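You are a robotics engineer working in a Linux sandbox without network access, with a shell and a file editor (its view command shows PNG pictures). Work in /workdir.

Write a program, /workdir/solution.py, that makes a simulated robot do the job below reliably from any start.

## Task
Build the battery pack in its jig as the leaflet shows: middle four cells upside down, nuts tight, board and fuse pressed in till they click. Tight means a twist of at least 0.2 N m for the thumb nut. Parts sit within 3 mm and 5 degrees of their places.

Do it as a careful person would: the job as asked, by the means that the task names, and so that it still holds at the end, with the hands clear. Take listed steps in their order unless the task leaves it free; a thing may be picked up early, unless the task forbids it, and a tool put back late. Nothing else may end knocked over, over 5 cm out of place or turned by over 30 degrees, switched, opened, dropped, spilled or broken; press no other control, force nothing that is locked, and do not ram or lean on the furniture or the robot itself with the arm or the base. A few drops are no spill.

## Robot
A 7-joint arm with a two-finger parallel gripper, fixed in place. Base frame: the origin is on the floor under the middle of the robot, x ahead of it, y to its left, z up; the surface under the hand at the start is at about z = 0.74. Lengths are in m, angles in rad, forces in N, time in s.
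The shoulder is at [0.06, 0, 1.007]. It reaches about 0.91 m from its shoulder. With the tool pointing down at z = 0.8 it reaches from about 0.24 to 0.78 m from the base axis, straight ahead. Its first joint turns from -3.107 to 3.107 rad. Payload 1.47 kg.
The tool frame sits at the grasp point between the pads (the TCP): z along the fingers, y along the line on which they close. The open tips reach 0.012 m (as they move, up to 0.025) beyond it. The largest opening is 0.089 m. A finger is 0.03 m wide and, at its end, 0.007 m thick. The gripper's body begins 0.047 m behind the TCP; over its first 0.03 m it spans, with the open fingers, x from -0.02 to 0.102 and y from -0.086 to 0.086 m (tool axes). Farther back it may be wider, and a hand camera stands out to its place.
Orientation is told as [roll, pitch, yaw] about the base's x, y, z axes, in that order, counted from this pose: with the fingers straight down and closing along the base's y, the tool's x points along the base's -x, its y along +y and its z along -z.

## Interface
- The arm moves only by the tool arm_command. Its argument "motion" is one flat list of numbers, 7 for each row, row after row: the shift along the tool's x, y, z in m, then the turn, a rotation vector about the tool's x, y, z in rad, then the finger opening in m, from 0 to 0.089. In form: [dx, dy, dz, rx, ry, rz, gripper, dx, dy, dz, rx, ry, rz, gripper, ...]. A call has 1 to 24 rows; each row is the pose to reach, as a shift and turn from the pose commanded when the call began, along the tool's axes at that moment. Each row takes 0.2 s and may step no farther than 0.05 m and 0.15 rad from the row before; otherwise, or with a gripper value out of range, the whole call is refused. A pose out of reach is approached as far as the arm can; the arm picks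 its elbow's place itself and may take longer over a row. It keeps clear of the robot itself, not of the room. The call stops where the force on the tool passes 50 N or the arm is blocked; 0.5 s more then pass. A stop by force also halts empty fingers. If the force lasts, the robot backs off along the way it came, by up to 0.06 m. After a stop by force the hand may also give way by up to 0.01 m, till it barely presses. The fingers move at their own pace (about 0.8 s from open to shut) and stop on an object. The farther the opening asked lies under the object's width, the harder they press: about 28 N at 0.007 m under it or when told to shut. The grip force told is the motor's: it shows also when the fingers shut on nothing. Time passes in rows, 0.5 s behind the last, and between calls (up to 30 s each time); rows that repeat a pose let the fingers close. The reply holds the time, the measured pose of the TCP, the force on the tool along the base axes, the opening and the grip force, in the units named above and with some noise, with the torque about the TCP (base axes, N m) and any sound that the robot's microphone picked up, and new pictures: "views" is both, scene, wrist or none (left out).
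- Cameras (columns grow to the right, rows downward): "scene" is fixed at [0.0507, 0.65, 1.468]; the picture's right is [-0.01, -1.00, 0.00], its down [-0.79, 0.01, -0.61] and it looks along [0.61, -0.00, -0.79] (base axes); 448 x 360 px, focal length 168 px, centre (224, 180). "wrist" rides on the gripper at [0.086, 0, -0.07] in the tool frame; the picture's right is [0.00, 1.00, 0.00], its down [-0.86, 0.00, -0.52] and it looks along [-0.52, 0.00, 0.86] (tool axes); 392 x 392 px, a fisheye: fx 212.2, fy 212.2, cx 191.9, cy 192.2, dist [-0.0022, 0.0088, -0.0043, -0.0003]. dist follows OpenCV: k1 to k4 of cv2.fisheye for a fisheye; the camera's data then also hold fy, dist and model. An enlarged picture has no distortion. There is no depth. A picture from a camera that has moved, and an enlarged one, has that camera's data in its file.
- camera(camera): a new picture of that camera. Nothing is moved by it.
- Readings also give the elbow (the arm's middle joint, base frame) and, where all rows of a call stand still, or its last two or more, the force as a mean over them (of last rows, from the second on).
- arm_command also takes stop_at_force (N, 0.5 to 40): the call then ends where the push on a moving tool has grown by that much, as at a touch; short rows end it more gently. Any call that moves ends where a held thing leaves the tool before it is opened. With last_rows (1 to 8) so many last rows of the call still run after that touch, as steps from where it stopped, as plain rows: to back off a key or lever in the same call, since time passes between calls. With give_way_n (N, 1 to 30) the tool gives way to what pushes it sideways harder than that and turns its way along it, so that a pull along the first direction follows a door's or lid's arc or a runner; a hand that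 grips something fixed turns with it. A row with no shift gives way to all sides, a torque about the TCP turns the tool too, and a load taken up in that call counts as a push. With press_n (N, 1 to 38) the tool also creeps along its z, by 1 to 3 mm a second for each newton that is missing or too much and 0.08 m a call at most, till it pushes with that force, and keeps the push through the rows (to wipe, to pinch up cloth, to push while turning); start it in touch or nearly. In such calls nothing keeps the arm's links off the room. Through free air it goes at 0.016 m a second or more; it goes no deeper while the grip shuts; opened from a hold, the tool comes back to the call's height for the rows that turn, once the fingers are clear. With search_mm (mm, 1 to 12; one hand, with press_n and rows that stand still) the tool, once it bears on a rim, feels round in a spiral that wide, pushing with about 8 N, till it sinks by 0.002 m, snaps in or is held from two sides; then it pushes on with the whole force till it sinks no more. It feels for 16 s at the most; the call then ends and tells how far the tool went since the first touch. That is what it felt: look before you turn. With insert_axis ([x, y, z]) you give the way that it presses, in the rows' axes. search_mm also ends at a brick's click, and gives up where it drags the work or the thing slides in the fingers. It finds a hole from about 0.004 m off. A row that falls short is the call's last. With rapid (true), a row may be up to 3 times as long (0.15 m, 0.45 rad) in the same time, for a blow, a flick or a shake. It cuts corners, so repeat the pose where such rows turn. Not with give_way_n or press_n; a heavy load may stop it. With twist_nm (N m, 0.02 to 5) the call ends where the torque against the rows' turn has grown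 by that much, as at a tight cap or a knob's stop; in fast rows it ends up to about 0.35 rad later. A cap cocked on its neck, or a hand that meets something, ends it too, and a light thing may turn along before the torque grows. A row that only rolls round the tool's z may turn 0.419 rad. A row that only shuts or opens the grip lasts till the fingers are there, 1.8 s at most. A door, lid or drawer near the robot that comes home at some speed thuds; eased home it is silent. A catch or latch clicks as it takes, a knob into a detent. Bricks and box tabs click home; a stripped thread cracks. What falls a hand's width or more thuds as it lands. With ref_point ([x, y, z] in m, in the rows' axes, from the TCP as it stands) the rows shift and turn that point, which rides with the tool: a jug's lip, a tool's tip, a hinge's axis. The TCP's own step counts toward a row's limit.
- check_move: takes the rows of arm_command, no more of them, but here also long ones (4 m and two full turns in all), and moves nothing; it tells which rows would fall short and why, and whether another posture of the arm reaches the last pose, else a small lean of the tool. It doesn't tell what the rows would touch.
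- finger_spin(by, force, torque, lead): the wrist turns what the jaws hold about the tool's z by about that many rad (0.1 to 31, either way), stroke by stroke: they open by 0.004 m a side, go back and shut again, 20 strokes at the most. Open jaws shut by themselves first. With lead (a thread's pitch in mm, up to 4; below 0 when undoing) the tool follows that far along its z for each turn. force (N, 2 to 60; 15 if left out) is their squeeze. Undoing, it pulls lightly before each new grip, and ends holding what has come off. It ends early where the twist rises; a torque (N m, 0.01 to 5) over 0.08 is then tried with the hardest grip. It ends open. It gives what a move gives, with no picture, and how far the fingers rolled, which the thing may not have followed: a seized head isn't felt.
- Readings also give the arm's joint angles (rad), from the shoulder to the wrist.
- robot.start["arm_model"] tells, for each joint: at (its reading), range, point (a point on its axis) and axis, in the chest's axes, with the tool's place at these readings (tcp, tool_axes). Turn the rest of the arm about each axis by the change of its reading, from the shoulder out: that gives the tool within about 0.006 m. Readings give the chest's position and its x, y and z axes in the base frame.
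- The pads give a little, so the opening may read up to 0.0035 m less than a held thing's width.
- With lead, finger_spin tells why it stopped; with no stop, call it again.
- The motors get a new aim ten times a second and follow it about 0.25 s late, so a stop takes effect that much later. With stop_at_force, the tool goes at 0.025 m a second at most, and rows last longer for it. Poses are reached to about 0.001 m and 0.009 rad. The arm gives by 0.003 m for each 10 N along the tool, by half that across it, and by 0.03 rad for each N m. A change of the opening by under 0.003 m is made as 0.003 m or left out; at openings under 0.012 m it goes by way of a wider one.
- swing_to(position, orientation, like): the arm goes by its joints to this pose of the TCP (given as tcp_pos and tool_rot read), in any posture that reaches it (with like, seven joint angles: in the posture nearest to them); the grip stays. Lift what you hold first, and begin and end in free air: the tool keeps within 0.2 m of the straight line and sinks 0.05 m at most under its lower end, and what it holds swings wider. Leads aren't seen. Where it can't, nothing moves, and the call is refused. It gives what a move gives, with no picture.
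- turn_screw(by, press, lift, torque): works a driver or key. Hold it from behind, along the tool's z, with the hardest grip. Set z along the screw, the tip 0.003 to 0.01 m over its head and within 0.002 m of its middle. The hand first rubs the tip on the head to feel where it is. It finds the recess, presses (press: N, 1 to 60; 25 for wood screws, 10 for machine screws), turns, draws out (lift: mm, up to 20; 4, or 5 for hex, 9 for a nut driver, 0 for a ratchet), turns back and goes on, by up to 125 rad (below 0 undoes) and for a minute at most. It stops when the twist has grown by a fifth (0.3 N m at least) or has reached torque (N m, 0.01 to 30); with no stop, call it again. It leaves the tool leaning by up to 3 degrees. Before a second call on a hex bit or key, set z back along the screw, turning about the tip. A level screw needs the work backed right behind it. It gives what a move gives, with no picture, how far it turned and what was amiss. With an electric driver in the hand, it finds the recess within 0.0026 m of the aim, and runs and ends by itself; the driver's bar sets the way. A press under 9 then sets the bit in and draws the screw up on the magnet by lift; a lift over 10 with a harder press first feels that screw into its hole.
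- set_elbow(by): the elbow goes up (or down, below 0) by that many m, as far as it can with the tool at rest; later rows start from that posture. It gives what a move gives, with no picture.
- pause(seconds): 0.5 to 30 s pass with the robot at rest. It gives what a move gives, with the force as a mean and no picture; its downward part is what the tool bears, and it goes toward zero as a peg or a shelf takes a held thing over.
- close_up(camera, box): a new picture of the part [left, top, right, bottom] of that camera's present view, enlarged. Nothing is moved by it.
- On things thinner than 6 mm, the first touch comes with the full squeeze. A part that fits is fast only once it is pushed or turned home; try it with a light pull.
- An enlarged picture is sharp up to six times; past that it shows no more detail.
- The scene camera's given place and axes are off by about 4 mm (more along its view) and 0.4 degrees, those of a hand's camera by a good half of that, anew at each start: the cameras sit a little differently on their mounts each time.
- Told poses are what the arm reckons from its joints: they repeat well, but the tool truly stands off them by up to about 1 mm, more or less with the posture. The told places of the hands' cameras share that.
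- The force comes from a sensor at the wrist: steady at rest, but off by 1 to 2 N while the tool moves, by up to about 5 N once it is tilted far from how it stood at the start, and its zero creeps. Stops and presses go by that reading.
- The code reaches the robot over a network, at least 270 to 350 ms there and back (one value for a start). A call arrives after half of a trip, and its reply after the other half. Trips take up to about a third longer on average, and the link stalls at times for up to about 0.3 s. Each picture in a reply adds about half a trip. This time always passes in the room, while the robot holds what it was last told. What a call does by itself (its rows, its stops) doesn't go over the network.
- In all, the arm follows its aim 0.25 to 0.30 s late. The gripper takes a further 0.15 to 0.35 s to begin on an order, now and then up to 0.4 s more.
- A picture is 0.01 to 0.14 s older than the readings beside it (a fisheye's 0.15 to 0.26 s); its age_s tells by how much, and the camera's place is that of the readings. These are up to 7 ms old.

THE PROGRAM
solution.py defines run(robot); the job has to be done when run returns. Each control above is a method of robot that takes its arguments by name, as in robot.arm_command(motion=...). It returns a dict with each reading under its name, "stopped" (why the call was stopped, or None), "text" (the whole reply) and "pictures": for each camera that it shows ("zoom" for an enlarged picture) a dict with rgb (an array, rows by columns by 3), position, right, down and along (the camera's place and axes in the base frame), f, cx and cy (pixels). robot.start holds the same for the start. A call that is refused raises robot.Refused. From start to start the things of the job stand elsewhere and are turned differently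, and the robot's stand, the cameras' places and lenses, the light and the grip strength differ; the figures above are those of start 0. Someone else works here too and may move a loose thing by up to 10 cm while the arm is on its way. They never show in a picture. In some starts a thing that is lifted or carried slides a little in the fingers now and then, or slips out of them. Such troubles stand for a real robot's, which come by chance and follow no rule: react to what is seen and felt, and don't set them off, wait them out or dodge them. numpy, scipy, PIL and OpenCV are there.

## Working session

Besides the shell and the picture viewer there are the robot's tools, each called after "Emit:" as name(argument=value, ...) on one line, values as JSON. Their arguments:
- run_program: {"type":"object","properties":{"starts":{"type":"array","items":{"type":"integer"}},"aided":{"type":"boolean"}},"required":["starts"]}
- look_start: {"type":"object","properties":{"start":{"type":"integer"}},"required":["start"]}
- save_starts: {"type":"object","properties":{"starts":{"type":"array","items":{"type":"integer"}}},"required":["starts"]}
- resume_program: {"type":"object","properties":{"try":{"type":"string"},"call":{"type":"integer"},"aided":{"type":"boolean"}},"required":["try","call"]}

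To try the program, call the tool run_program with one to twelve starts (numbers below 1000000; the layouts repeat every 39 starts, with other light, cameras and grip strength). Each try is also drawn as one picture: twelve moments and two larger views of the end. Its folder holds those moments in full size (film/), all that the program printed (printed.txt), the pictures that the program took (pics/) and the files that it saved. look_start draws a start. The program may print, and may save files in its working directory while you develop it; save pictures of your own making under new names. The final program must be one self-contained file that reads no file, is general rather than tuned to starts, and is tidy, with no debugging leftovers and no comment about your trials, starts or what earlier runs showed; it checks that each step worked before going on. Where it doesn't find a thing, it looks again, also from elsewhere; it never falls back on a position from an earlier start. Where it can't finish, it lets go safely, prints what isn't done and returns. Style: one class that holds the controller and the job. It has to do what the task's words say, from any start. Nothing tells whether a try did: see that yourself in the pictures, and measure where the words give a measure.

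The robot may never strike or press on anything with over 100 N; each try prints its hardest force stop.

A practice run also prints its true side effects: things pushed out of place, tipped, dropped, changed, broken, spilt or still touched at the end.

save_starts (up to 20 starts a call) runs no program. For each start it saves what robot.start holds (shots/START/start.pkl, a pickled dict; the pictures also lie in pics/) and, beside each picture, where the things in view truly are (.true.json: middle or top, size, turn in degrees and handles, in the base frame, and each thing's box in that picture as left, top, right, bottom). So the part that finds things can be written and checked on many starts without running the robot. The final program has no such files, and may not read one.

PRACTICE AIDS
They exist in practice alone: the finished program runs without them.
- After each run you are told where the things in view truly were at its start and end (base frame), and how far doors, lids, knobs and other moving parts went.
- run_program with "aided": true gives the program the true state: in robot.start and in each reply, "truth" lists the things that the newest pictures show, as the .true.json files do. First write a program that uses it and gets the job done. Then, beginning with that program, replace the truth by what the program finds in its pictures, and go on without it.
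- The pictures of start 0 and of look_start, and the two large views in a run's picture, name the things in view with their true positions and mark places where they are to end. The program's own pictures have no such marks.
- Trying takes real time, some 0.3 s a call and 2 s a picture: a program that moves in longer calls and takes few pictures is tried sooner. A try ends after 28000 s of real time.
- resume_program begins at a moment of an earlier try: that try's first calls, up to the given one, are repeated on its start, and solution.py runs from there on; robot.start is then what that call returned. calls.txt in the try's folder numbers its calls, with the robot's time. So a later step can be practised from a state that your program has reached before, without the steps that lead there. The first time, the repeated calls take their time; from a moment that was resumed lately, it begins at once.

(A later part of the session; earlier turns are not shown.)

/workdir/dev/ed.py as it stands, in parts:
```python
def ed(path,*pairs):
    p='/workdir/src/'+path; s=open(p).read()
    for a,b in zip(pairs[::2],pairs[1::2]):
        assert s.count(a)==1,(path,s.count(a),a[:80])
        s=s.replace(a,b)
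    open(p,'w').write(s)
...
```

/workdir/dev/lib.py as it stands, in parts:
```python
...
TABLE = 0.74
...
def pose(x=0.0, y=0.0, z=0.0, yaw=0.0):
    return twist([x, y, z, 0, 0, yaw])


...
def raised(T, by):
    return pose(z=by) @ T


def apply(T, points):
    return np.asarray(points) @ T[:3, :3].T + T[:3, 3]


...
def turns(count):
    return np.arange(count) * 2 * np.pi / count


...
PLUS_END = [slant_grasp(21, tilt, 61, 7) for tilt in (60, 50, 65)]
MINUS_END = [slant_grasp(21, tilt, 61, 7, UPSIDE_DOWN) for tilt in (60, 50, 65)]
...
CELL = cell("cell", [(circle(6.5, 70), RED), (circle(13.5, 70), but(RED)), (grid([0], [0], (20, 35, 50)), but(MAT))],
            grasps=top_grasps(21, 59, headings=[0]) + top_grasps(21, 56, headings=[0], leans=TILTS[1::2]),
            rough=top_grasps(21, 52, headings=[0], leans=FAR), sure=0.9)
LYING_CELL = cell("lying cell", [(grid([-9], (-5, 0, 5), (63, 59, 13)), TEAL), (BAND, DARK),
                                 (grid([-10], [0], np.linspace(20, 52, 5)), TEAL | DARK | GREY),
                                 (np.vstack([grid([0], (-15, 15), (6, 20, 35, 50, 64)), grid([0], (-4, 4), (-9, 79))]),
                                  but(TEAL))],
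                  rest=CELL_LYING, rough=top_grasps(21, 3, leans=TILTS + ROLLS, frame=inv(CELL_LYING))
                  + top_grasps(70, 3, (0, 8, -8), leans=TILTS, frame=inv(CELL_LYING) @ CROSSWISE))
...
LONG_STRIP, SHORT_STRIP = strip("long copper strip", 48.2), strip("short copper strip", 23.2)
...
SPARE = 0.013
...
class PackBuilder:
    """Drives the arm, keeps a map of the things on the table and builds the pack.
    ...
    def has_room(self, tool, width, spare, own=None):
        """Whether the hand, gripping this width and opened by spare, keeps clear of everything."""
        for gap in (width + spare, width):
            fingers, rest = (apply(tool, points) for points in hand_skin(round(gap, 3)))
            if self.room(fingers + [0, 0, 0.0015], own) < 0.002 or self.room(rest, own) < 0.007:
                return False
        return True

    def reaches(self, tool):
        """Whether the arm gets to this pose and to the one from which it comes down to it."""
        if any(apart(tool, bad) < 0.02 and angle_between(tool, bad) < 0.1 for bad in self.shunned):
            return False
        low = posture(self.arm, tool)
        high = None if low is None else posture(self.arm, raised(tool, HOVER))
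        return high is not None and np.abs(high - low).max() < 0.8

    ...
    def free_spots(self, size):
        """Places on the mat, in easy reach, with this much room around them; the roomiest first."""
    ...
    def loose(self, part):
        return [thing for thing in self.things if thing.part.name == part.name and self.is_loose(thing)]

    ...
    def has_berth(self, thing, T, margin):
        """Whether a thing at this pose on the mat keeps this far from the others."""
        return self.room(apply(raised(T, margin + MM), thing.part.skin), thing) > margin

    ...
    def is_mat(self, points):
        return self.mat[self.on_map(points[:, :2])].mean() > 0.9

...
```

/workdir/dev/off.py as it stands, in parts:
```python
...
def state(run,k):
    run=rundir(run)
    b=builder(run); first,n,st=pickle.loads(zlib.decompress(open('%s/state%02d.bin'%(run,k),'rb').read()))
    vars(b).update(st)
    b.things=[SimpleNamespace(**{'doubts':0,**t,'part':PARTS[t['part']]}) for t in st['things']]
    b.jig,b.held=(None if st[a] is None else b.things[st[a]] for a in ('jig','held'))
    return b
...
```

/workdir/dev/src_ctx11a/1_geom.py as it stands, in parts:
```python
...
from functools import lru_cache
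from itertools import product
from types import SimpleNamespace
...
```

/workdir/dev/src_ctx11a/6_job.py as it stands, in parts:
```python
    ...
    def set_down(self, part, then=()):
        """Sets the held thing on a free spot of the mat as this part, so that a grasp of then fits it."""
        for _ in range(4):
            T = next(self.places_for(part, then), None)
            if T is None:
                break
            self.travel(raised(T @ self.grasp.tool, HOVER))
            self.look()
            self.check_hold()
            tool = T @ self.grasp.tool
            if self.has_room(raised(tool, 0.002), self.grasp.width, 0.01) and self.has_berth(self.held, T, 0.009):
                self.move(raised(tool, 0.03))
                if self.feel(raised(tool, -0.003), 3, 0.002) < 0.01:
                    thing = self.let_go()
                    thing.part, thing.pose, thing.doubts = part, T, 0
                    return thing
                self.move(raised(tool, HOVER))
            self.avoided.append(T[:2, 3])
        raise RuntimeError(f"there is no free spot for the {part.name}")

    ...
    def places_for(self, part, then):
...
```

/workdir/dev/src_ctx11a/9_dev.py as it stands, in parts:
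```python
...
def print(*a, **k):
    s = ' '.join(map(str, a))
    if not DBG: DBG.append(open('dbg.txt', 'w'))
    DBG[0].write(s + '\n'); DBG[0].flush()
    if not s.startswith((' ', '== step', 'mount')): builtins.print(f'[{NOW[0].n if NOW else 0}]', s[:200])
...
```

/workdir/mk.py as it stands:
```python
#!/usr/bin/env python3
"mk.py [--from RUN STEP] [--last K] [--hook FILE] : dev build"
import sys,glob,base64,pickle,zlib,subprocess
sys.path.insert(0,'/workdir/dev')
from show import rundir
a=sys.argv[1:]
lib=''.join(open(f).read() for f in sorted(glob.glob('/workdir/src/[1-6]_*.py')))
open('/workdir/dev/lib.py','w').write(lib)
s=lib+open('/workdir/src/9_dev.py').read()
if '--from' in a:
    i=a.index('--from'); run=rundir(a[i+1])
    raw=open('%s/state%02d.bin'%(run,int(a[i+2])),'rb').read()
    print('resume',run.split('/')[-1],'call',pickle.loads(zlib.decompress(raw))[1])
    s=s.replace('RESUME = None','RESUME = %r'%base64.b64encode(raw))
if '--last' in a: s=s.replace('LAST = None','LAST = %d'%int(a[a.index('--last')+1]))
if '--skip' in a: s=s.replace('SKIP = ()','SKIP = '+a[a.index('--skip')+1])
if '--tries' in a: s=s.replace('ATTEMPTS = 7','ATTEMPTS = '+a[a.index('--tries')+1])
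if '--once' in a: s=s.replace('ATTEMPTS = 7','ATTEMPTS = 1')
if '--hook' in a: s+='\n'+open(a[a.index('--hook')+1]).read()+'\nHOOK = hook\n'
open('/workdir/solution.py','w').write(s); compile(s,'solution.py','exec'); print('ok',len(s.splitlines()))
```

```bash
cd /workdir/dev && cat > t1.py <<'EOF'
from off import *
b=state('36.119',2)
s=b.loose(SHORT_STRIP)[0]
s.pose=pose(0.36,0.22,TABLE,np.radians(60))
cell=b.loose(CELL)[0]
b.held=cell; b.grasp=PLUS_END[0]; b.gap=0.021
part=LYING_CELL; then=MINUS_END; margin=0.002
for spot in b.free_spots(0.0105+0.024):
    out=''
    for yaw in turns(12):
        T=pose(*spot,TABLE,yaw)@part.rest
        tools=[raised(T@b.grasp.tool,0.002),T@then[0].tool]
        if not b.is_mat(apply(T,part.skin)): out+=' m '
        elif not b.has_berth(b.held,T,0.01+margin): out+=' b '
        else:
            r=[b.has_room(t,0.021,SPARE+margin) for t in tools]; q=[b.reaches(t) for t in tools]
            out+=' '+''.join('.' if a and c else 'h' if c else 'r' if a else 'x' for a,c in zip(r,q))
    print(spot.round(2),round(norm(spot-[0.06,0]),2),out)
EOF
python3 t1.py
```

```text
[0.56 0.36] 0.62  xh xh xh xh h. hr hx hx .x .x .h rh
[-0.02  0.58] 0.59  hr xr rr rr r. rh rh rx rr rr .r hr
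[-0.02  0.6 ] 0.61  hr xr rr r. r. rh rh rx rr .r .r hr
[-0.04  0.6 ] 0.61  hr xr rr rr r. rh rh rx rr rr .r hr
[0.48 0.44] 0.61  xh xh xx xh xh hx hx hx xx hx hx xh
[0.5  0.42] 0.61  xh xx xh xh x. hx hx xx hx hx .x xh
[0.54 0.38] 0.61  xh xh xh xh h. hx hx hx hx .x .h xh
[0.62 0.24] 0.61  rh rh xh xh .h hr hr hr hx hx hh rh
[0.52 0.4 ] 0.61  xh xx xh x. x. hx hx xx hx .x .x xh
[ 0.66 -0.02] 0.6  r. r. x. h. hr hr .r .r .x .h rh rh
[0.56 0.34] 0.6  xh xh xh xh h. hr hx hx hx hx .h rh
[ 0.66 -0.04] 0.6  r. r. r. h. hr hr .r .r .r .h rh rh
[ 0.64 -0.06] 0.58  r. r. r. h. hr .r .r .r .r .h rh r.
[0.   0.54] 0.54  hr hr xr r. r. rh rh rh rx .r .r hr
[0.02 0.52] 0.52  hr hr xr r. rh rh rh rh rx .x .r hr
[0.62 0.22] 0.6  rh rh xh xh .h hr hr hr hx hx h. rh
[0.62 0.26] 0.62  rh rh xh xh h. hr hr hr hx hx .h rh
[0.   0.56] 0.56  hr xr xr r. r. rh rh rx rx .r .r hr
[-0.02  0.56] 0.57  hr xr rr rr r. rh rh rx rr rr .r hr
[0.64 0.2 ] 0.61  rh rh xh xh .x hr hr xr hx hx x. rh
[-0.04  0.58] 0.59  hr xr rr rr r. rh rh rx rr rr .r hr
[-0.06  0.6 ] 0.61  hr rr rr rr r. rh rh rr rr rr .r hr
[0.02 0.54] 0.54  hr hr xr r. r. rh rh rh rx .r .r hr
[0.  0.6] 0.6  hr xr rr r. r. rh rh rx rr .r .r hr
[ 0.64 -0.04] 0.58  r. r. x. h. hr .r .r .r .x .h rh r.
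[0.   0.58] 0.58  hr xr rr r. r. rh rh rx rr .r .r hr
[0.54 0.36] 0.6  xh xh xh xh h. hr hx hx hx hx .h rh
[0.12 0.4 ] 0.4  hr hr xr xr .r rh rh rh rx rx r. .r
[ 0.66 -0.06] 0.6  r. r. r. h. hr .r .r .r .r .h rh r.
[ 0.64 -0.08] 0.59  r. r. r. .. .r .r .r .r .r .. r. r.
[0.34 0.3 ] 0.41  h. xx xr hx hh hh .h rx rx .h hh hh
[0.54 0.34] 0.59  xh xh xh xh h. hr hx hx hx hx .h rh
[0.46 0.44] 0.59  xh b  b  xh xh h. hx b  b  hx hx .h
[0.38 0.52] 0.61  xh b  b  xh xh hh hx b  b  hx hx hh
[0.58 0.32] 0.61  xh xh xh xh h. hr hx hx hx hx .h rh
[ 0.62 -0.08] 0.57  r. r. r. .. .r .r .r .r .r .. r. r.
[0.48 0.42] 0.59  xh b  b  xh xh hr hx b  b  hx .x rh
[0.36 0.54] 0.62  xh b  b  xh xh hh hx b  b  hx hx hh
[0.12 0.42] 0.42  hr hr xr xr hr rh rh rh rx rx rh .x
[0.6 0.3] 0.62  rh xh xh xh h. hr hr hx hx hx .h rh
[0.5 0.4] 0.59  xh b  b  xh h. hr hx b  b  hx .h rh
[ 0.62 -0.06] 0.56  r. r. x. h. hr .r .r .r .x .h rh r.
[0.66 0.  ] 0.6  r. r. r. h. hr hr .r .r .r .h rh rh
[0.52 0.38] 0.6  xh b  b  xh h. hr hx b  b  hx .h rh
[0.1  0.42] 0.42  hr hr hr xr .r r. rh rh rh rx rh .r
[0.02 0.5 ] 0.5  hr hr xr x. rr rh rh rh rx .x rr .r
[0.6  0.22] 0.58  rh rh xh xh .h hr hr hr hx hx h. rh
[ 0.64 -0.02] 0.58  rh r. x. h. hr hr .r .r .x .h rh rh
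[0.28 0.38] 0.44  b  b  b  b  h. hh b  b  b  b  .h hh
[0.32 0.32] 0.41  hh xx xr hx hh .h hh xx rx xh hh h.
[0.46 0.46] 0.61  xh xh xx xh xh hx hx hx xx hx hx xh
[0.26 0.4 ] 0.45  b  b  b  b  h. hh b  b  b  b  .h hh
[0.   0.52] 0.52  hr hr xr r. rr r. rh rh rx .r rr .r
[0.6  0.24] 0.59  rh rh xh xh .h hr hr hr hx hx h. rh
[0.62 0.2 ] 0.59  rh rx xh xh .h hr hr xr hx hx h. rh
[-0.02  0.54] 0.55  hr hr xr rr r. rh rh rh rx rr .r hr
[0.3  0.36] 0.43  b  b  b  b  h. hh b  b  b  b  .h hh
[0.64 0.18] 0.61  rh rx xh xh .x hr hr xr hx hx x. rh
[0.32 0.34] 0.43  b  b  b  b  h. hh b  b  b  b  .h hh
[-0.04  0.56] 0.57  hr hr rr rr r. rh rh rh rr rr .r hr
```

```bash
cd /workdir/dev && cat > e.py <<'EOF'
from ed import *
ed('6_job.py','''        """Sets the held thing on a free spot of the mat as this part, so that a grasp of then fits it."""
        for _ in range(4):
            T = next(self.places_for(part, then), None)
''','''        """Sets the held thing on a free spot of the mat as this part.

        There a grasp of then is to fit it, or else a rough one, with which it can be moved on.
        """
        for _ in range(4):
            T = next(chain(self.places_for(part, then), self.places_for(part, part.rough)), None)
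''')
ed('1_geom.py','from itertools import product','from itertools import chain, product')
EOF
cat ed.py; python3 e.py; cd ..; ./build.sh lib; ls -d runs/0{28,29,30,31,32,33,34}_* | tr '\n' ' '
```

```text
def ed(path,*pairs):
    p='/workdir/src/'+path; s=open(p).read()
    for a,b in zip(pairs[::2],pairs[1::2]):
        assert s.count(a)==1,(path,s.count(a),a[:80])
        s=s.replace(a,b)
    open(p,'w').write(s)
def rep(path,start,end,new):
    "replace from start up to (not including) end"
    p='/workdir/src/'+path; s=open(p).read()
    assert s.count(start)==1,(path,s.count(start),start)
    a=s.index(start); b=s.index(end,a+1) if end else len(s)
    open(p,'w').write(s[:a]+new+s[b:])
2094 solution.py
runs/028_start39 runs/028_start40 runs/028_start41 runs/028_start42 runs/028_start45 runs/028_start46 runs/028_start47 runs/028_start48 runs/028_start49 runs/028_start51 runs/028_start52 runs/028_start54 runs/029_start42 runs/030_start42 runs/031_start47 runs/032_start41 runs/032_start43 runs/032_start44 runs/032_start46 runs/032_start50 runs/032_start53 runs/032_start55 runs/032_start56 runs/032_start57 runs/032_start58 runs/032_start78 runs/032_start91 runs/033_start58 runs/034_start79 runs/034_start80 runs/034_start81 runs/034_start82 runs/034_start83 runs/034_start84 runs/034_start85 runs/034_start86 runs/034_start87 runs/034_start88 runs/034_start94 runs/034_start97 
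```

```bash
cd /workdir/dev && nproc && cat > t2.py <<'EOF'
from off import *
import os
from multiprocessing import Pool
runs={}
for r in sorted(glob.glob('/workdir/runs/0[23][2348]_start*')):
    if os.path.exists(r+'/state05.bin') and int(r.split('/')[-1][:3])>=28: runs[int(r.split('start')[-1])%39]=r
def job(item):
    k,r=item; n=r.split('/')[-1]
    b=state('%d.%s'%(int(n[:3]),n.split('start')[-1]),5)
    cell=b.loose(CELL)[0]; b.held=cell; b.gap=0.021
    out=[]
    for g,then in ((PLUS_END[0],MINUS_END),(PLUS_END[0],LYING_CELL.rough),(LYING_CELL.rough[0],MINUS_END)):
        b.grasp=g
        out.append(len({tuple(T[:3].round(3).ravel()) for T in b.places_for(LYING_CELL,then)}))
    return k,n,out
with Pool(4) as p:
    for x in p.imap(job,sorted(runs.items())): print(x,flush=True)
EOF
OMP_NUM_THREADS=1 python3 t2.py
```

```text
2
(0, '032_start78', [21, 98, 87])
(1, '034_start79', [19, 80, 84])
(2, '034_start80', [18, 125, 122])
(3, '034_start81', [87, 216, 210])
(4, '034_start82', [109, 308, 285])
(5, '034_start83', [15, 91, 73])
(6, '034_start84', [26, 82, 81])
(7, '034_start85', [61, 145, 131])
(8, '034_start86', [61, 157, 157])
(9, '034_start87', [27, 76, 68])
(10, '034_start88', [62, 206, 194])
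(11, '032_start50', [51, 236, 260])
(12, '028_start51', [52, 182, 172])
(13, '032_start91', [142, 295, 319])
(14, '032_start53', [22, 121, 128])
(15, '028_start54', [54, 158, 160])
(16, '034_start94', [35, 179, 129])
(17, '032_start56', [25, 116, 134])
(18, '032_start57', [70, 202, 225])
(19, '034_start97', [77, 293, 295])
```

```bash
cd /workdir && cat > dev/h_fallback.py <<'EOF'
_places = PackBuilder.places_for
def places_for(self, part, then):
    if part is LYING_CELL and then is MINUS_END and self.held.part is CELL:
        return iter(())
    return _places(self, part, then)
PackBuilder.places_for = places_for
hook = None
EOF
./mk.py --last 8 --hook dev/h_fallback.py
```

```text
ok 2107
```

Emit:
run_program(starts=[119,122], aided=true)

```text
start 119: the program ran to its end; ended at 519 s after 271 calls; force stops 0; side effects: none; picture: runs/037_start119/film.png
truly, at the start (base frame, m): round cell middle [0.099, 0.587, 0.779], turned -116.0 degrees; round cell middle [0.128, 0.557, 0.779], turned -69.0 degrees; round cell middle [0.157, 0.526, 0.779], turned -22.0 degrees; round cell middle [0.186, 0.496, 0.779], turned -115.0 degrees; round cell middle [0.13, 0.616, 0.779], turned -68.0 degrees; round cell middle [0.159, 0.586, 0.779], turned -21.0 degrees; round cell middle [0.188, 0.555, 0.779], turned -114.0 degrees; round cell middle [0.217, 0.525, 0.779], turned -67.0 degrees; round cell middle [0.219, 0.734, 0.775], turned -152.0 degrees; round cell middle [0.189, 0.615, 0.779], turned -113.0 degrees; round cell middle [0.218, 0.584, 0.779], turned -66.0 degrees; round cell middle [0.247, 0.554, 0.779], turned -19.0 degrees; upper cell holder middle [0.482, 0.062, 0.747], turned -30.0 degrees; long copper strip middle [0.256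, 0.298, 0.75], turned 121.0 degrees; short copper strip middle [0.395, 0.484, 0.75], turned 51.0 degrees; clamp lid middle [0.53, 0.177, 0.76], turned -45.0 degrees
truly, at the end (base frame, m): round cell middle [0.099, 0.587, 0.779], turned -116.0 degrees; round cell middle [0.128, 0.557, 0.779], turned -69.0 degrees; round cell middle [0.379, 0.418, 0.789], turned -116.0 degrees; round cell middle [0.325, 0.436, 0.789], turned -113.0 degrees; round cell middle [0.13, 0.616, 0.779], turned -68.0 degrees; round cell middle [0.159, 0.586, 0.779], turned -21.0 degrees; round cell middle [0.343, 0.418, 0.789], turned 11.0 degrees; round cell middle [0.344, 0.453, 0.789], turned -52.0 degrees; round cell middle [0.326, 0.471, 0.789], turned 180.0 degrees; round cell middle [0.361, 0.4, 0.789], turned 11.0 degrees; round cell middle [0.361, 0.436, 0.789], turned 60.0 degrees; round cell middle [0.308, 0.453, 0.789], turned -37.0 degrees; upper cell holder middle [0.482, 0.062, 0.747], turned -30.0 degrees; long copper strip middle [0.256, 0.298, 0.75], turned 121.0 degrees; short copper strip middle [0.559, 0.36, 0.75], turned 90.0 degrees; clamp lid middle [0.53, 0.177, 0.76], turned -45.0 degrees
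[269] == end call 269 t 518.5 cpu 32

start 122: the program ran to its end; ended at 647 s after 326 calls; force stops 0; side effects: none; picture: runs/037_start122/film.png
truly, at the start (base frame, m): round cell middle [0.078, 0.565, 0.779], turned -94.0 degrees; round cell middle [0.116, 0.548, 0.779], turned -47.0 degrees; round cell middle [0.154, 0.531, 0.779], turned 0.0 degrees; round cell middle [0.193, 0.513, 0.779], turned -93.0 degrees; round cell middle [0.095, 0.604, 0.779], turned -46.0 degrees; round cell middle [0.133, 0.586, 0.779], turned 1.0 degrees; round cell middle [0.171, 0.569, 0.779], turned -92.0 degrees; round cell middle [0.21, 0.552, 0.779], turned -45.0 degrees; round cell middle [0.112, 0.642, 0.779], turned 2.0 degrees; round cell middle [0.15, 0.625, 0.779], turned -91.0 degrees; round cell middle [0.189, 0.607, 0.779], turned -44.0 degrees; round cell middle [0.227, 0.59, 0.779], turned 3.0 degrees; upper cell holder middle [0.481, 0.03, 0.747], turned -46.0 degrees; long copper strip middle [0.255, 0.303, 0.75], turned 75.0 degrees; short copper strip middle [0.362, 0.267, 0.75], turned 152.0 degrees; clamp lid middle [0.586, 0.104, 0.76], turned -41.0 degrees
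truly, at the end (base frame, m): round cell middle [0.078, 0.565, 0.779], turned -94.0 degrees; round cell middle [0.414, 0.383, 0.789], turned -71.0 degrees; round cell middle [0.361, 0.4, 0.789], turned 5.0 degrees; round cell middle [0.361, 0.436, 0.789], turned -108.0 degrees; round cell middle [0.095, 0.604, 0.779], turned -46.0 degrees; round cell middle [0.396, 0.365, 0.789], turned -135.0 degrees; round cell middle [0.397, 0.4, 0.789], turned 64.0 degrees; round cell middle [0.343, 0.418, 0.789], turned -60.0 degrees; round cell middle [0.112, 0.642, 0.779], turned 2.0 degrees; round cell middle [0.15, 0.625, 0.779], turned -91.0 degrees; round cell middle [0.379, 0.382, 0.789], turned -78.0 degrees; round cell middle [0.379, 0.418, 0.789], turned 4.0 degrees; upper cell holder middle [0.481, 0.03, 0.747], turned -46.0 degrees; long copper strip middle [0.255, 0.303, 0.75], turned 75.0 degrees; short copper strip middle [0.362, 0.267, 0.75], turned 152.0 degrees; clamp lid middle [0.586, 0.104, 0.76], turned -41.0 degrees
[322] == end call 322 t 646.8 cpu 38
```

```bash
cd /workdir && ./mk.py && cat sum.sh
```

```text
ok 2097
#!/bin/bash
# sum.sh RUN : anomalies of a dev run
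for d in runs/$1_start*; do echo "== $d $(grep -c snap $d/dbg.txt) snaps; $(grep -E '^   plug [0-9]+ \[' $d/dbg.txt | tail -1 | tr -s ' ') grip $(grep -o "'gripper_force': [0-9.]*" $d/log.txt | awk '{print $2}' | sort -n | tail -1); $(grep -E '^   push' $d/dbg.txt | tr -s ' ' | sed 's/\[0[^]]*\]//' | grep True | tr '\n' ' ')"
grep -E "insert|share 0\.[0-4]|tumbled|fingertips|crack|too hard|passed|blocked" $d/dbg.txt | grep -v "probe 0 0 short -\?0.00[012]\|probe 0 0 short -\?0.0$\|drop 0.01 probe 0 0\|hold tumbled" | cut -c1-150; done
```

Emit:
run_program(starts=[120,121,123,124,125,126,127,128,129,130,131,132], aided=true)

```text
start 120: the program ran to its end; ended at 1330 s after 570 calls; force stops 0; side effects: none; picture: runs/038_start120/film.png
truly, at the start (base frame, m): round cell middle [0.16, 0.615, 0.779], turned -133.0 degrees; round cell middle [0.179, 0.577, 0.779], turned -86.0 degrees; round cell middle [0.199, 0.54, 0.779], turned -39.0 degrees; round cell middle [0.218, 0.502, 0.779], turned -132.0 degrees; round cell middle [0.198, 0.634, 0.779], turned -85.0 degrees; round cell middle [0.217, 0.596, 0.779], turned -38.0 degrees; round cell middle [0.236, 0.559, 0.779], turned -131.0 degrees; round cell middle [0.255, 0.522, 0.779], turned -84.0 degrees; round cell middle [0.235, 0.653, 0.779], turned -37.0 degrees; round cell middle [0.254, 0.616, 0.779], turned -130.0 degrees; round cell middle [0.273, 0.578, 0.779], turned -83.0 degrees; round cell middle [0.362, 0.525, 0.775], turned 51.0 degrees; upper cell holder middle [0.577, 0.045, 0.747], turned -58.0 degrees; long copper strip middle [0.317, 0.363, 0.75], turned -52.0 degrees; short copper strip middle [0.638, 0.287, 0.75], turned -106.0 degrees; clamp lid middle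 [0.618, 0.171, 0.76], turned -53.0 degrees
truly, at the end (base frame, m): upper cell holder middle [0.467, 0.382, 0.819], turned -45.0 degrees; long copper strip middle [0.449, 0.399, 0.834], turned 135.0 degrees; short copper strip middle [0.504, 0.346, 0.834], turned 135.0 degrees; clamp lid middle [0.467, 0.382, 0.829], turned -45.0 degrees; thumb nut middle [0.535, 0.314, 0.839], turned -86.0 degrees; thumb nut middle [0.399, 0.45, 0.839], turned 81.0 degrees; fused circuit board middle [0.476, 0.373, 0.841], turned -45.0 degrees; flat fuse middle [0.488, 0.362, 0.849], turned -45.0 degrees; lower cell holder middle [0.467, 0.382, 0.794], turned -45.0 degrees; leaflet middle [0.714, 0.51, 0.873], turned -44.0 degrees; lid rest middle [0.636, 0.147, 0.749], turned -53.0 degrees; twelve-well cell stand middle [0.226, 0.578, 0.751], turned -63.0 degrees
[568] == end call 568 t 1328.6 cpu 49

start 121: the program ran to its end; ended at 1403 s after 595 calls; force stops 0; side effects: none; picture: runs/038_start121/film.png
truly, at the start (base frame, m): round cell middle [0.327, 0.622, 0.779], turned -121.0 degrees; round cell middle [0.353, 0.589, 0.779], turned -74.0 degrees; round cell middle [0.38, 0.557, 0.779], turned -27.0 degrees; round cell middle [0.406, 0.524, 0.779], turned -120.0 degrees; round cell middle [0.36, 0.648, 0.779], turned -73.0 degrees; round cell middle [0.386, 0.616, 0.779], turned -26.0 degrees; round cell middle [0.412, 0.583, 0.779], turned -119.0 degrees; round cell middle [0.439, 0.55, 0.779], turned -72.0 degrees; round cell middle [0.392, 0.675, 0.779], turned -25.0 degrees; round cell middle [0.419, 0.642, 0.779], turned -118.0 degrees; round cell middle [0.445, 0.609, 0.779], turned -71.0 degrees; round cell middle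 [0.471, 0.577, 0.779], turned -24.0 degrees; upper cell holder middle [0.588, 0.082, 0.747], turned -43.0 degrees; long copper strip middle [0.454, 0.324, 0.75], turned -111.0 degrees; short copper strip middle [0.651, 0.247, 0.75], turned 81.0 degrees; clamp lid middle [0.762, 0.125, 0.76], turned -36.0 degrees
truly, at the end (base frame, m): upper cell holder middle [0.538, 0.381, 0.819], turned -45.0 degrees; long copper strip middle [0.519, 0.399, 0.834], turned -45.0 degrees; short copper strip middle [0.573, 0.344, 0.834], turned -45.0 degrees; clamp lid middle [0.538, 0.381, 0.829], turned -45.0 degrees; thumb nut middle [0.605, 0.313, 0.839], turned -120.0 degrees; thumb nut middle [0.47, 0.45, 0.839], turned 24.0 degrees; fused circuit board middle [0.547, 0.372, 0.841], turned -45.0 degrees; flat fuse middle [0.557, 0.361, 0.849], turned -45.0 degrees; lower cell holder middle [0.538, 0.382, 0.794], turned -45.0 degrees; leaflet middle [0.732, 0.457, 0.873], turned -56.0 degrees; twelve-well cell stand middle [0.399, 0.599, 0.751], turned -51.0 degrees; lid rest middle [0.786, 0.107, 0.749], turned -36.0 degrees
[593] == end call 593 t 1401.4 cpu 53

start 123: the program ran to its end; ended at 1526 s after 646 calls; force stops 0; side effects: none; picture: runs/038_start123/film.png
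truly, at the start (base frame, m): round cell middle [0.119, 0.524, 0.779], turned -106.0 degrees; round cell middle [0.153, 0.499, 0.779], turned -59.0 degrees; round cell middle [0.187, 0.475, 0.779], turned -12.0 degrees; round cell middle [0.299, 0.297, 0.775], turned -50.0 degrees; round cell middle [0.144, 0.558, 0.779], turned -58.0 degrees; round cell middle [0.178, 0.533, 0.779], turned -11.0 degrees; round cell middle [0.212, 0.509, 0.779], turned -104.0 degrees; round cell middle [0.246, 0.484, 0.779], turned -57.0 degrees; round cell middle [0.169, 0.592, 0.779], turned -10.0 degrees; round cell middle [0.203, 0.567, 0.779], turned -103.0 degrees; round cell middle [0.237, 0.543, 0.779], turned -56.0 degrees; round cell middle [0.336, 0.476, 0.775], turned -104.0 degrees; upper cell holder middle [0.602, -0.046, 0.747], turned -49.0 degrees; long copper strip middle [0.507, 0.379, 0.75], turned 130.0 degrees; short copper strip middle [0.381, 0.169, 0.75], turned -12.0 degrees; clamp lid middle [0.588, 0.116, 0.76], turned -57.0 degrees
truly, at the end (base frame, m): upper cell holder middle [0.431, 0.347, 0.819], turned -45.0 degrees; long copper strip middle [0.412, 0.365, 0.834], turned -45.0 degrees; short copper strip middle [0.466, 0.311, 0.834], turned 135.0 degrees; clamp lid middle [0.431, 0.347, 0.829], turned -45.0 degrees; thumb nut middle [0.499, 0.279, 0.839], turned 169.0 degrees; thumb nut middle [0.363, 0.415, 0.839], turned 22.0 degrees; fused circuit board middle [0.44, 0.338, 0.841], turned -45.0 degrees; flat fuse middle [0.451, 0.327, 0.849], turned 135.0 degrees; lower cell holder middle [0.431, 0.347, 0.794], turned -45.0 degrees; lid rest middle [0.604, 0.091, 0.749], turned -57.0 degrees; leaflet middle [0.581, 0.604, 0.873], turned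 -30.0 degrees; twelve-well cell stand middle [0.195, 0.521, 0.751], turned -36.0 degrees
[423] short strip: the short copper strip isn't where it was
[644] == end call 644 t 1525.4 cpu 58

start 124: the program ran to its end; ended at 1441 s after 642 calls; force stops 0; side effects: none; picture: runs/038_start124/film.png
truly, at the start (base frame, m): round cell middle [0.114, 0.518, 0.779], turned -27.0 degrees; round cell middle [0.141, 0.486, 0.779], turned -120.0 degrees; round cell middle [0.12, 0.577, 0.779], turned -26.0 degrees; round cell middle [0.146, 0.545, 0.779], turned -119.0 degrees; round cell middle [0.173, 0.513, 0.779], turned -72.0 degrees; round cell middle [0.263, 0.645, 0.775], turned 132.0 degrees; round cell middle [0.288, 0.582, 0.775], turned 99.0 degrees; round cell middle [0.179, 0.572, 0.779], turned -71.0 degrees; round cell middle [0.205, 0.539, 0.779], turned -24.0 degrees; upper cell holder middle [0.561, -0.024, 0.747], turned -55.0 degrees; long copper strip middle [0.264, 0.358, 0.75], turned -94.0 degrees; short copper strip middle [0.416, 0.468, 0.75], turned 135.0 degrees; clamp lid middle [0.519, 0.209, 0.76], turned -40.0 degrees; thumb nut middle [0.194, 0.443, 0.747], turned -76.0 degrees; fused circuit board middle [0.757, 0.263, 0.749], turned -15.0 degrees; flat fuse middle [0.602, 0.087, 0.742], turned 149.0 degrees
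truly, at the end (base frame, m): upper cell holder middle [0.361, 0.417, 0.819], turned -45.0 degrees; long copper strip middle [0.342, 0.436, 0.834], turned 135.0 degrees; short copper strip middle [0.396, 0.381, 0.834], turned -45.0 degrees; clamp lid middle [0.36, 0.417, 0.829], turned -45.0 degrees; thumb nut middle [0.428, 0.35, 0.839], turned -171.0 degrees; thumb nut middle [0.293, 0.486, 0.839], turned 13.0 degrees; fused circuit board middle [0.369, 0.408, 0.841], turned -45.0 degrees; flat fuse middle [0.38, 0.397, 0.849], turned 134.0 degrees; lower cell holder middle [0.361, 0.418, 0.794], turned -45.0 degrees; leaflet middle [0.539, 0.627, 0.873], turned -33.0 degrees; lid rest middle [0.542, 0.19, 0.749], turned -40.0 degrees; twelve-well cell stand middle [0.133, 0.561, 0.751], turned -51.0 degrees
[153] cell 6: the cell slipped out of the fingers
[282] cell 10: the cell slipped out of the fingers
[293] cell 10: the fingers met something on their way down to the cell
[640] == end call 640 t 1440.4 cpu 57

start 125: the program ran to its end; ended at 1323 s after 561 calls; force stops 0; side effects: none; picture: runs/038_start125/film.png
truly, at the start (base frame, m): round cell middle [0.147, 0.641, 0.779], turned -137.0 degrees; round cell middle [0.163, 0.602, 0.779], turned -90.0 degrees; round cell middle [0.18, 0.563, 0.779], turned -43.0 degrees; round cell middle [0.196, 0.524, 0.779], turned -136.0 degrees; round cell middle [0.186, 0.657, 0.779], turned -89.0 degrees; round cell middle [0.202, 0.618, 0.779], turned -42.0 degrees; round cell middle [0.218, 0.579, 0.779], turned -135.0 degrees; round cell middle [0.235, 0.54, 0.779], turned -88.0 degrees; round cell middle [0.225, 0.673, 0.779], turned -41.0 degrees; round cell middle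 [0.241, 0.634, 0.779], turned -134.0 degrees; round cell middle [0.257, 0.595, 0.779], turned -87.0 degrees; round cell middle [0.273, 0.557, 0.779], turned -40.0 degrees; upper cell holder middle [0.428, 0.116, 0.747], turned -45.0 degrees; long copper strip middle [0.055, 0.664, 0.75], turned -124.0 degrees; short copper strip middle [0.423, 0.463, 0.75], turned -122.0 degrees; clamp lid middle [0.573, 0.12, 0.76], turned -49.0 degrees
truly, at the end (base frame, m): upper cell holder middle [0.396, 0.383, 0.819], turned -45.0 degrees; long copper strip middle [0.377, 0.401, 0.834], turned 135.0 degrees; short copper strip middle [0.432, 0.347, 0.834], turned 135.0 degrees; clamp lid middle [0.396, 0.383, 0.829], turned -45.0 degrees; thumb nut middle [0.464, 0.315, 0.839], turned -140.0 degrees; thumb nut middle [0.328, 0.451, 0.839], turned 33.0 degrees; fused circuit board middle [0.405, 0.374, 0.841], turned -45.0 degrees; flat fuse middle [0.417, 0.363, 0.849], turned -45.0 degrees; lower cell holder middle [0.396, 0.383, 0.794], turned -45.0 degrees; leaflet middle [0.609, 0.559, 0.873], turned -56.0 degrees; lid rest middle [0.593, 0.097, 0.749], turned -49.0 degrees; twelve-well cell stand middle [0.21, 0.599, 0.751], turned -67.0 degrees
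[559] == end call 559 t 1321.9 cpu 49

start 126: the program ran to its end; ended at 1332 s after 567 calls; force stops 0; side effects: none; picture: runs/038_start126/film.png
truly, at the start (base frame, m): round cell middle [0.106, 0.547, 0.779], turned -105.0 degrees; round cell middle [0.141, 0.523, 0.779], turned -58.0 degrees; round cell middle [0.175, 0.499, 0.779], turned -11.0 degrees; round cell middle [0.209, 0.475, 0.779], turned -104.0 degrees; round cell middle [0.13, 0.582, 0.779], turned -57.0 degrees; round cell middle [0.165, 0.558, 0.779], turned -10.0 degrees; round cell middle [0.199, 0.534, 0.779], turned -103.0 degrees; round cell middle [0.244, 0.388, 0.775], turned 128.0 degrees; round cell middle [0.396, 0.698, 0.775], turned 174.0 degrees; round cell middle [0.189, 0.592, 0.779], turned -102.0 degrees; round cell middle [0.223, 0.568, 0.779], turned -55.0 degrees; round cell middle [0.258, 0.544, 0.779], turned -8.0 degrees; upper cell holder middle [0.5, 0.07, 0.747], turned -62.0 degrees; long copper strip middle [0.37, 0.261, 0.75], turned -32.0 degrees; short copper strip middle [0.526, 0.393, 0.75], turned -113.0 degrees; clamp lid middle [0.636, 0.091, 0.76], turned -50.0 degrees
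truly, at the end (base frame, m): upper cell holder middle [0.432, 0.346, 0.819], turned -45.0 degrees; long copper strip middle [0.415, 0.364, 0.834], turned 135.0 degrees; short copper strip middle [0.468, 0.311, 0.834], turned -45.0 degrees; clamp lid middle [0.432, 0.346, 0.829], turned -45.0 degrees; thumb nut middle [0.5, 0.279, 0.839], turned -70.0 degrees; thumb nut middle [0.364, 0.414, 0.839], turned 23.0 degrees; fused circuit board middle [0.441, 0.337, 0.841], turned -45.0 degrees; flat fuse middle [0.452, 0.326, 0.849], turned -45.0 degrees; lower cell holder middle [0.432, 0.347, 0.794], turned -45.0 degrees; leaflet middle [0.688, 0.474, 0.873], turned -42.0 degrees; lid rest middle [0.655, 0.068, 0.749], turned -50.0 degrees; twelve-well cell stand middle [0.182, 0.546, 0.751], turned -35.0 degrees
[338] upper cell holder: the upper cell holder slipped out of the fingers
[370] long strip: the long copper strip slipped out of the fingers
[566] == end call 566 t 1331.2 cpu 56

start 127: the program ran to its end; ended at 1400 s after 621 calls; force stops 1, the hardest at 50 N; side effects: none; picture: runs/038_start127/film.png
truly, at the start (base frame, m): round cell middle [0.204, 0.604, 0.779], turned -107.0 degrees; round cell middle [0.237, 0.579, 0.779], turned -60.0 degrees; round cell middle [0.271, 0.553, 0.779], turned -13.0 degrees; round cell middle [0.304, 0.528, 0.779], turned -106.0 degrees; round cell middle [0.229, 0.637, 0.779], turned -59.0 degrees; round cell middle [0.263, 0.612, 0.779], turned -12.0 degrees; round cell middle [0.296, 0.587, 0.779], turned -105.0 degrees; round cell middle [0.33, 0.561, 0.779], turned -58.0 degrees; round cell middle [0.393, 0.712, 0.775], turned 92.0 degrees; round cell middle [0.288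, 0.645, 0.779], turned -104.0 degrees; round cell middle [0.322, 0.62, 0.779], turned -57.0 degrees; round cell middle [0.395, 0.537, 0.775], turned 14.0 degrees; upper cell holder middle [0.565, 0.17, 0.747], turned -44.0 degrees; long copper strip middle [0.379, 0.363, 0.75], turned -51.0 degrees; short copper strip middle [0.505, 0.554, 0.75], turned -79.0 degrees; clamp lid middle [0.696, 0.189, 0.76], turned -46.0 degrees
truly, at the end (base frame, m): long copper strip middle [0.485, 0.435, 0.834], turned 135.0 degrees; short copper strip middle [0.539, 0.382, 0.834], turned 135.0 degrees; clamp lid middle [0.503, 0.418, 0.829], turned -45.0 degrees; thumb nut middle [0.57, 0.35, 0.839], turned -147.0 degrees; thumb nut middle [0.434, 0.486, 0.839], turned 64.0 degrees; fused circuit board middle [0.512, 0.409, 0.841], turned -45.0 degrees; flat fuse middle [0.523, 0.398, 0.849], turned -45.0 degrees; lower cell holder middle [0.502, 0.418, 0.794], turned -45.0 degrees; leaflet middle [0.74, 0.577, 0.873], turned -51.0 degrees; lid rest middle [0.717, 0.167, 0.749], turned -46.0 degrees; twelve-well cell stand middle [0.28, 0.599, 0.751], turned -37.0 degrees
[372] short strip: the short copper strip isn't where it was
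[621] == end call 621 t 1399.1 cpu 56

start 128: the program ran to its end; ended at 1028 s after 581 calls; force stops 0; side effects: none; picture: runs/038_start128/film.png
truly, at the start (base frame, m): round cell middle [0.517, 0.094, 0.779], turned -167.0 degrees; round cell middle [0.512, 0.053, 0.779], turned -120.0 degrees; round cell middle [0.507, 0.011, 0.779], turned -73.0 degrees; round cell middle [0.503, -0.031, 0.779], turned -166.0 degrees; round cell middle [0.559, 0.089, 0.779], turned -119.0 degrees; round cell middle [0.554, 0.048, 0.779], turned -72.0 degrees; round cell middle [0.549, 0.006, 0.779], turned -165.0 degrees; round cell middle [0.544, -0.036, 0.779], turned -118.0 degrees; round cell middle [0.765, 0.054, 0.775], turned -180.0 degrees; round cell middle [0.596, 0.043, 0.779], turned -164.0 degrees; round cell middle [0.591, 0.001, 0.779], turned -117.0 degrees; round cell middle [0.586, -0.041, 0.779], turned -70.0 degrees; upper cell holder middle [0.444, -0.549, 0.747], turned -77.0 degrees; long copper strip middle [0.419, -0.318, 0.75], turned 122.0 degrees; short copper strip middle [0.528, -0.324, 0.75], turned 180.0 degrees; clamp lid middle [0.548, -0.503, 0.76], turned -94.0 degrees
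truly, at the end (base frame, m): round cell middle [0.587, -0.273, 0.789], turned -179.0 degrees; round cell middle [0.587, -0.248, 0.789], turned -110.0 degrees; round cell middle [0.612, -0.223, 0.789], turned -155.0 degrees; round cell middle [0.587, -0.173, 0.789], turned -161.0 degrees; round cell middle [0.612, -0.273, 0.789], turned -119.0 degrees; round cell middle [0.612, -0.248, 0.789], turned 31.0 degrees; round cell middle [0.587, -0.198, 0.789], turned -89.0 degrees; round cell middle [0.612, -0.173, 0.789], turned -140.0 degrees; round cell middle [0.612, -0.148, 0.789], turned -135.0 degrees; round cell middle [0.587, -0.223, 0.789], turned -34.0 degrees; round cell middle [0.612, -0.198, 0.789], turned 26.0 degrees; round cell middle [0.587, -0.148, 0.789], turned -53.0 degrees; upper cell holder middle [0.587, -0.317, 0.813], turned -107.0 degrees; long copper strip middle [0.419, -0.318, 0.75], turned 122.0 degrees; short copper strip middle [0.528, -0.324, 0.75], turned 180.0 degrees; clamp lid middle [0.548, -0.503, 0.76], turned -94.0 degrees
[339] upper cell holder: the upper cell holder slipped out of the fingers
[379] upper cell holder: no upper cell holder is to be seen
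[419] upper cell holder: no upper cell holder is to be seen
[459] upper cell holder: no upper cell holder is to be seen
[499] upper cell holder: no upper cell holder is to be seen
[539] upper cell holder: no upper cell holder is to be seen
[579] upper cell holder: no upper cell holder is to be seen
[581] == end call 581 t 1027.1 cpu 121

start 129: the program ran to its end; ended at 1564 s after 687 calls; force stops 0; side effects: none; picture: runs/038_start129/film.png
truly, at the start (base frame, m): round cell middle [0.186, 0.641, 0.779], turned -132.0 degrees; round cell middle [0.206, 0.604, 0.779], turned -85.0 degrees; round cell middle [0.226, 0.567, 0.779], turned -38.0 degrees; round cell middle [0.246, 0.53, 0.779], turned -131.0 degrees; round cell middle [0.223, 0.661, 0.779], turned -84.0 degrees; round cell middle [0.243, 0.624, 0.779], turned -37.0 degrees; round cell middle [0.263, 0.587, 0.779], turned -130.0 degrees; round cell middle [0.282, 0.55, 0.779], turned -83.0 degrees; round cell middle [0.26, 0.68, 0.779], turned -36.0 degrees; round cell middle [0.28, 0.644, 0.779], turned -129.0 degrees; round cell middle [0.299, 0.607, 0.779], turned -82.0 degrees; round cell middle [0.319, 0.57, 0.779], turned -35.0 degrees; upper cell holder middle [0.612, -0.006, 0.747], turned 143.0 degrees; long copper strip middle [0.37, 0.309, 0.75], turned -10.0 degrees; short copper strip middle [0.501, 0.465, 0.75], turned 114.0 degrees; clamp lid middle [0.596, 0.141, 0.76], turned -43.0 degrees
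truly, at the end (base frame, m): upper cell holder middle [0.467, 0.381, 0.819], turned -45.0 degrees; long copper strip middle [0.449, 0.399, 0.834], turned 135.0 degrees; short copper strip middle [0.503, 0.345, 0.834], turned -45.0 degrees; clamp lid middle [0.467, 0.381, 0.829], turned -45.0 degrees; thumb nut middle [0.535, 0.313, 0.839], turned 165.0 degrees; thumb nut middle [0.4, 0.45, 0.839], turned 72.0 degrees; fused circuit board middle [0.476, 0.372, 0.841], turned -45.0 degrees; flat fuse middle [0.487, 0.36, 0.849], turned -45.0 degrees; lower cell holder middle [0.467, 0.382, 0.794], turned -45.0 degrees; leaflet middle [0.571, 0.617, 0.873], turned -49.0 degrees; lid rest middle [0.618, 0.121, 0.749], turned -43.0 degrees; twelve-well cell stand middle [0.253, 0.605, 0.751], turned -62.0 degrees
[55] cell 1: the cell slipped out of the fingers
[66] cell 1: the cell slipped out of the fingers
[295] cell 8: the lying cell slipped out of the fingers
[324] cell 8: the fingers met something on their way down to the lying cell
[334] cell 8: the fingers met something on their way down to the lying cell
[685] == end call 685 t 1563.2 cpu 75

start 130: the program ran to its end; ended at 1496 s after 613 calls; force stops 0; side effects: none; picture: runs/038_start130/film.png
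truly, at the start (base frame, m): round cell middle [0.154, 0.683, 0.779], turned -123.0 degrees; round cell middle [0.179, 0.649, 0.779], turned -76.0 degrees; round cell middle [0.205, 0.615, 0.779], turned -29.0 degrees; round cell middle [0.23, 0.582, 0.779], turned -122.0 degrees; round cell middle [0.188, 0.708, 0.779], turned -75.0 degrees; round cell middle [0.213, 0.674, 0.779], turned -28.0 degrees; round cell middle [0.238, 0.641, 0.779], turned -121.0 degrees; round cell middle [0.263, 0.607, 0.779], turned -74.0 degrees; round cell middle [0.222, 0.733, 0.779], turned -27.0 degrees; round cell middle [0.247, 0.699, 0.779], turned -120.0 degrees; round cell middle [0.272, 0.666, 0.779], turned -73.0 degrees; round cell middle [0.297, 0.632, 0.779], turned -26.0 degrees; upper cell holder middle [0.744, -0.006, 0.747], turned -132.0 degrees; long copper strip middle [0.333, 0.366, 0.75], turned 72.0 degrees; short copper strip middle [0.493, 0.467, 0.75], turned 90.0 degrees; clamp lid middle [0.642, 0.244, 0.76], turned -40.0 degrees
truly, at the end (base frame, m): long copper strip middle [0.414, 0.435, 0.834], turned -45.0 degrees; short copper strip middle [0.466, 0.381, 0.834], turned -45.0 degrees; clamp lid middle [0.432, 0.417, 0.829], turned -45.0 degrees; thumb nut middle [0.364, 0.485, 0.839], turned 14.0 degrees; thumb nut middle [0.5, 0.35, 0.839], turned 137.0 degrees; fused circuit board middle [0.44, 0.408, 0.841], turned -45.0 degrees; flat fuse middle [0.452, 0.397, 0.849], turned -45.0 degrees; lower cell holder middle [0.432, 0.418, 0.794], turned -45.0 degrees; leaflet middle [0.548, 0.657, 0.873], turned -41.0 degrees; lid rest middle [0.665, 0.225, 0.749], turned -40.0 degrees; twelve-well cell stand middle [0.226, 0.657, 0.751], turned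 -53.0 degrees
[468] second nut: the fingers didn't close on the thumb nut
[613] == end call 613 t 1495.6 cpu 60

start 131: the program ran to its end; ended at 1514 s after 651 calls; force stops 0; side effects: none; picture: runs/038_start131/film.png
truly, at the start (base frame, m): round cell middle [0.065, 0.616, 0.779], turned -113.0 degrees; round cell middle [0.095, 0.588, 0.779], turned -66.0 degrees; round cell middle [0.126, 0.559, 0.779], turned -19.0 degrees; round cell middle [0.157, 0.53, 0.779], turned -112.0 degrees; round cell middle [0.093, 0.647, 0.779], turned -65.0 degrees; round cell middle [0.124, 0.618, 0.779], turned -18.0 degrees; round cell middle [0.155, 0.59, 0.779], turned -111.0 degrees; round cell middle [0.185, 0.561, 0.779], turned -64.0 degrees; round cell middle [0.233, 0.676, 0.775], turned -139.0 degrees; round cell middle [0.153, 0.649, 0.779], turned -110.0 degrees; round cell middle [0.183, 0.62, 0.779], turned -63.0 degrees; round cell middle [0.293, 0.566, 0.775], turned 49.0 degrees; upper cell holder middle [0.455, 0.05, 0.747], turned -45.0 degrees; long copper strip middle [0.261, 0.379, 0.75], turned -139.0 degrees; short copper strip middle [0.364, 0.29, 0.75], turned -62.0 degrees; clamp lid middle [0.564, 0.151, 0.76], turned -37.0 degrees
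truly, at the end (base frame, m): upper cell holder middle [0.361, 0.418, 0.819], turned -45.0 degrees; long copper strip middle [0.343, 0.436, 0.834], turned 135.0 degrees; short copper strip middle [0.396, 0.382, 0.834], turned -45.0 degrees; clamp lid middle [0.36, 0.418, 0.829], turned -45.0 degrees; thumb nut middle [0.429, 0.35, 0.839], turned -129.0 degrees; thumb nut middle [0.293, 0.486, 0.839], turned 104.0 degrees; fused circuit board middle [0.369, 0.409, 0.841], turned -45.0 degrees; flat fuse middle [0.38, 0.398, 0.849], turned -46.0 degrees; lower cell holder middle [0.361, 0.418, 0.794], turned -45.0 degrees; leaflet middle [0.587, 0.569, 0.873], turned -37.0 degrees; twelve-well cell stand middle [0.139, 0.604, 0.751], turned -43.0 degrees; lid rest middle [0.588, 0.133, 0.749], turned -37.0 degrees
[164] cell 6: the lying cell slipped out of the fingers
[239] cell 8: the fingers met something on their way down to the cell
[329] cell 11: the cell slipped out of the fingers
[649] == end call 649 t 1513.1 cpu 63

start 132: the program ran to its end; ended at 1340 s after 562 calls; force stops 0; side effects: none; picture: runs/038_start132/film.png
truly, at the start (base frame, m): round cell middle [0.157, 0.631, 0.779], turned -143.0 degrees; round cell middle [0.17, 0.591, 0.779], turned -96.0 degrees; round cell middle [0.182, 0.551, 0.779], turned -49.0 degrees; round cell middle [0.255, 0.321, 0.775], turned -80.0 degrees; round cell middle [0.198, 0.643, 0.779], turned -95.0 degrees; round cell middle [0.21, 0.603, 0.779], turned -48.0 degrees; round cell middle [0.222, 0.563, 0.779], turned -141.0 degrees; round cell middle [0.234, 0.523, 0.779], turned -94.0 degrees; round cell middle [0.317, 0.702, 0.775], turned 113.0 degrees; round cell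 middle [0.25, 0.615, 0.779], turned -140.0 degrees; round cell middle [0.262, 0.575, 0.779], turned -93.0 degrees; round cell middle [0.327, 0.49, 0.775], turned -56.0 degrees; upper cell holder middle [0.588, 0.045, 0.747], turned -54.0 degrees; long copper strip middle [0.38, 0.3, 0.75], turned 166.0 degrees; short copper strip middle [0.529, 0.223, 0.75], turned -132.0 degrees; clamp lid middle [0.665, 0.103, 0.76], turned -44.0 degrees
truly, at the end (base frame, m): upper cell holder middle [0.467, 0.382, 0.819], turned -45.0 degrees; long copper strip middle [0.45, 0.4, 0.834], turned -45.0 degrees; short copper strip middle [0.503, 0.345, 0.834], turned 135.0 degrees; clamp lid middle [0.467, 0.382, 0.829], turned -45.0 degrees; thumb nut middle [0.399, 0.45, 0.839], turned 5.0 degrees; thumb nut middle [0.535, 0.313, 0.839], turned 65.0 degrees; fused circuit board middle [0.476, 0.373, 0.841], turned -45.0 degrees; flat fuse middle [0.487, 0.362, 0.849], turned -45.0 degrees; lower cell holder middle [0.467, 0.382, 0.794], turned -45.0 degrees; leaflet middle [0.625, 0.572, 0.873], turned -59.0 degrees; lid rest middle [0.686, 0.082, 0.749], turned -44.0 degrees; twelve-well cell stand middle [0.216, 0.583, 0.751], turned -73.0 degrees
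[416] first nut: the fingers didn't close on the thumb nut
[562] == end call 562 t 1338.5 cpu 56
```

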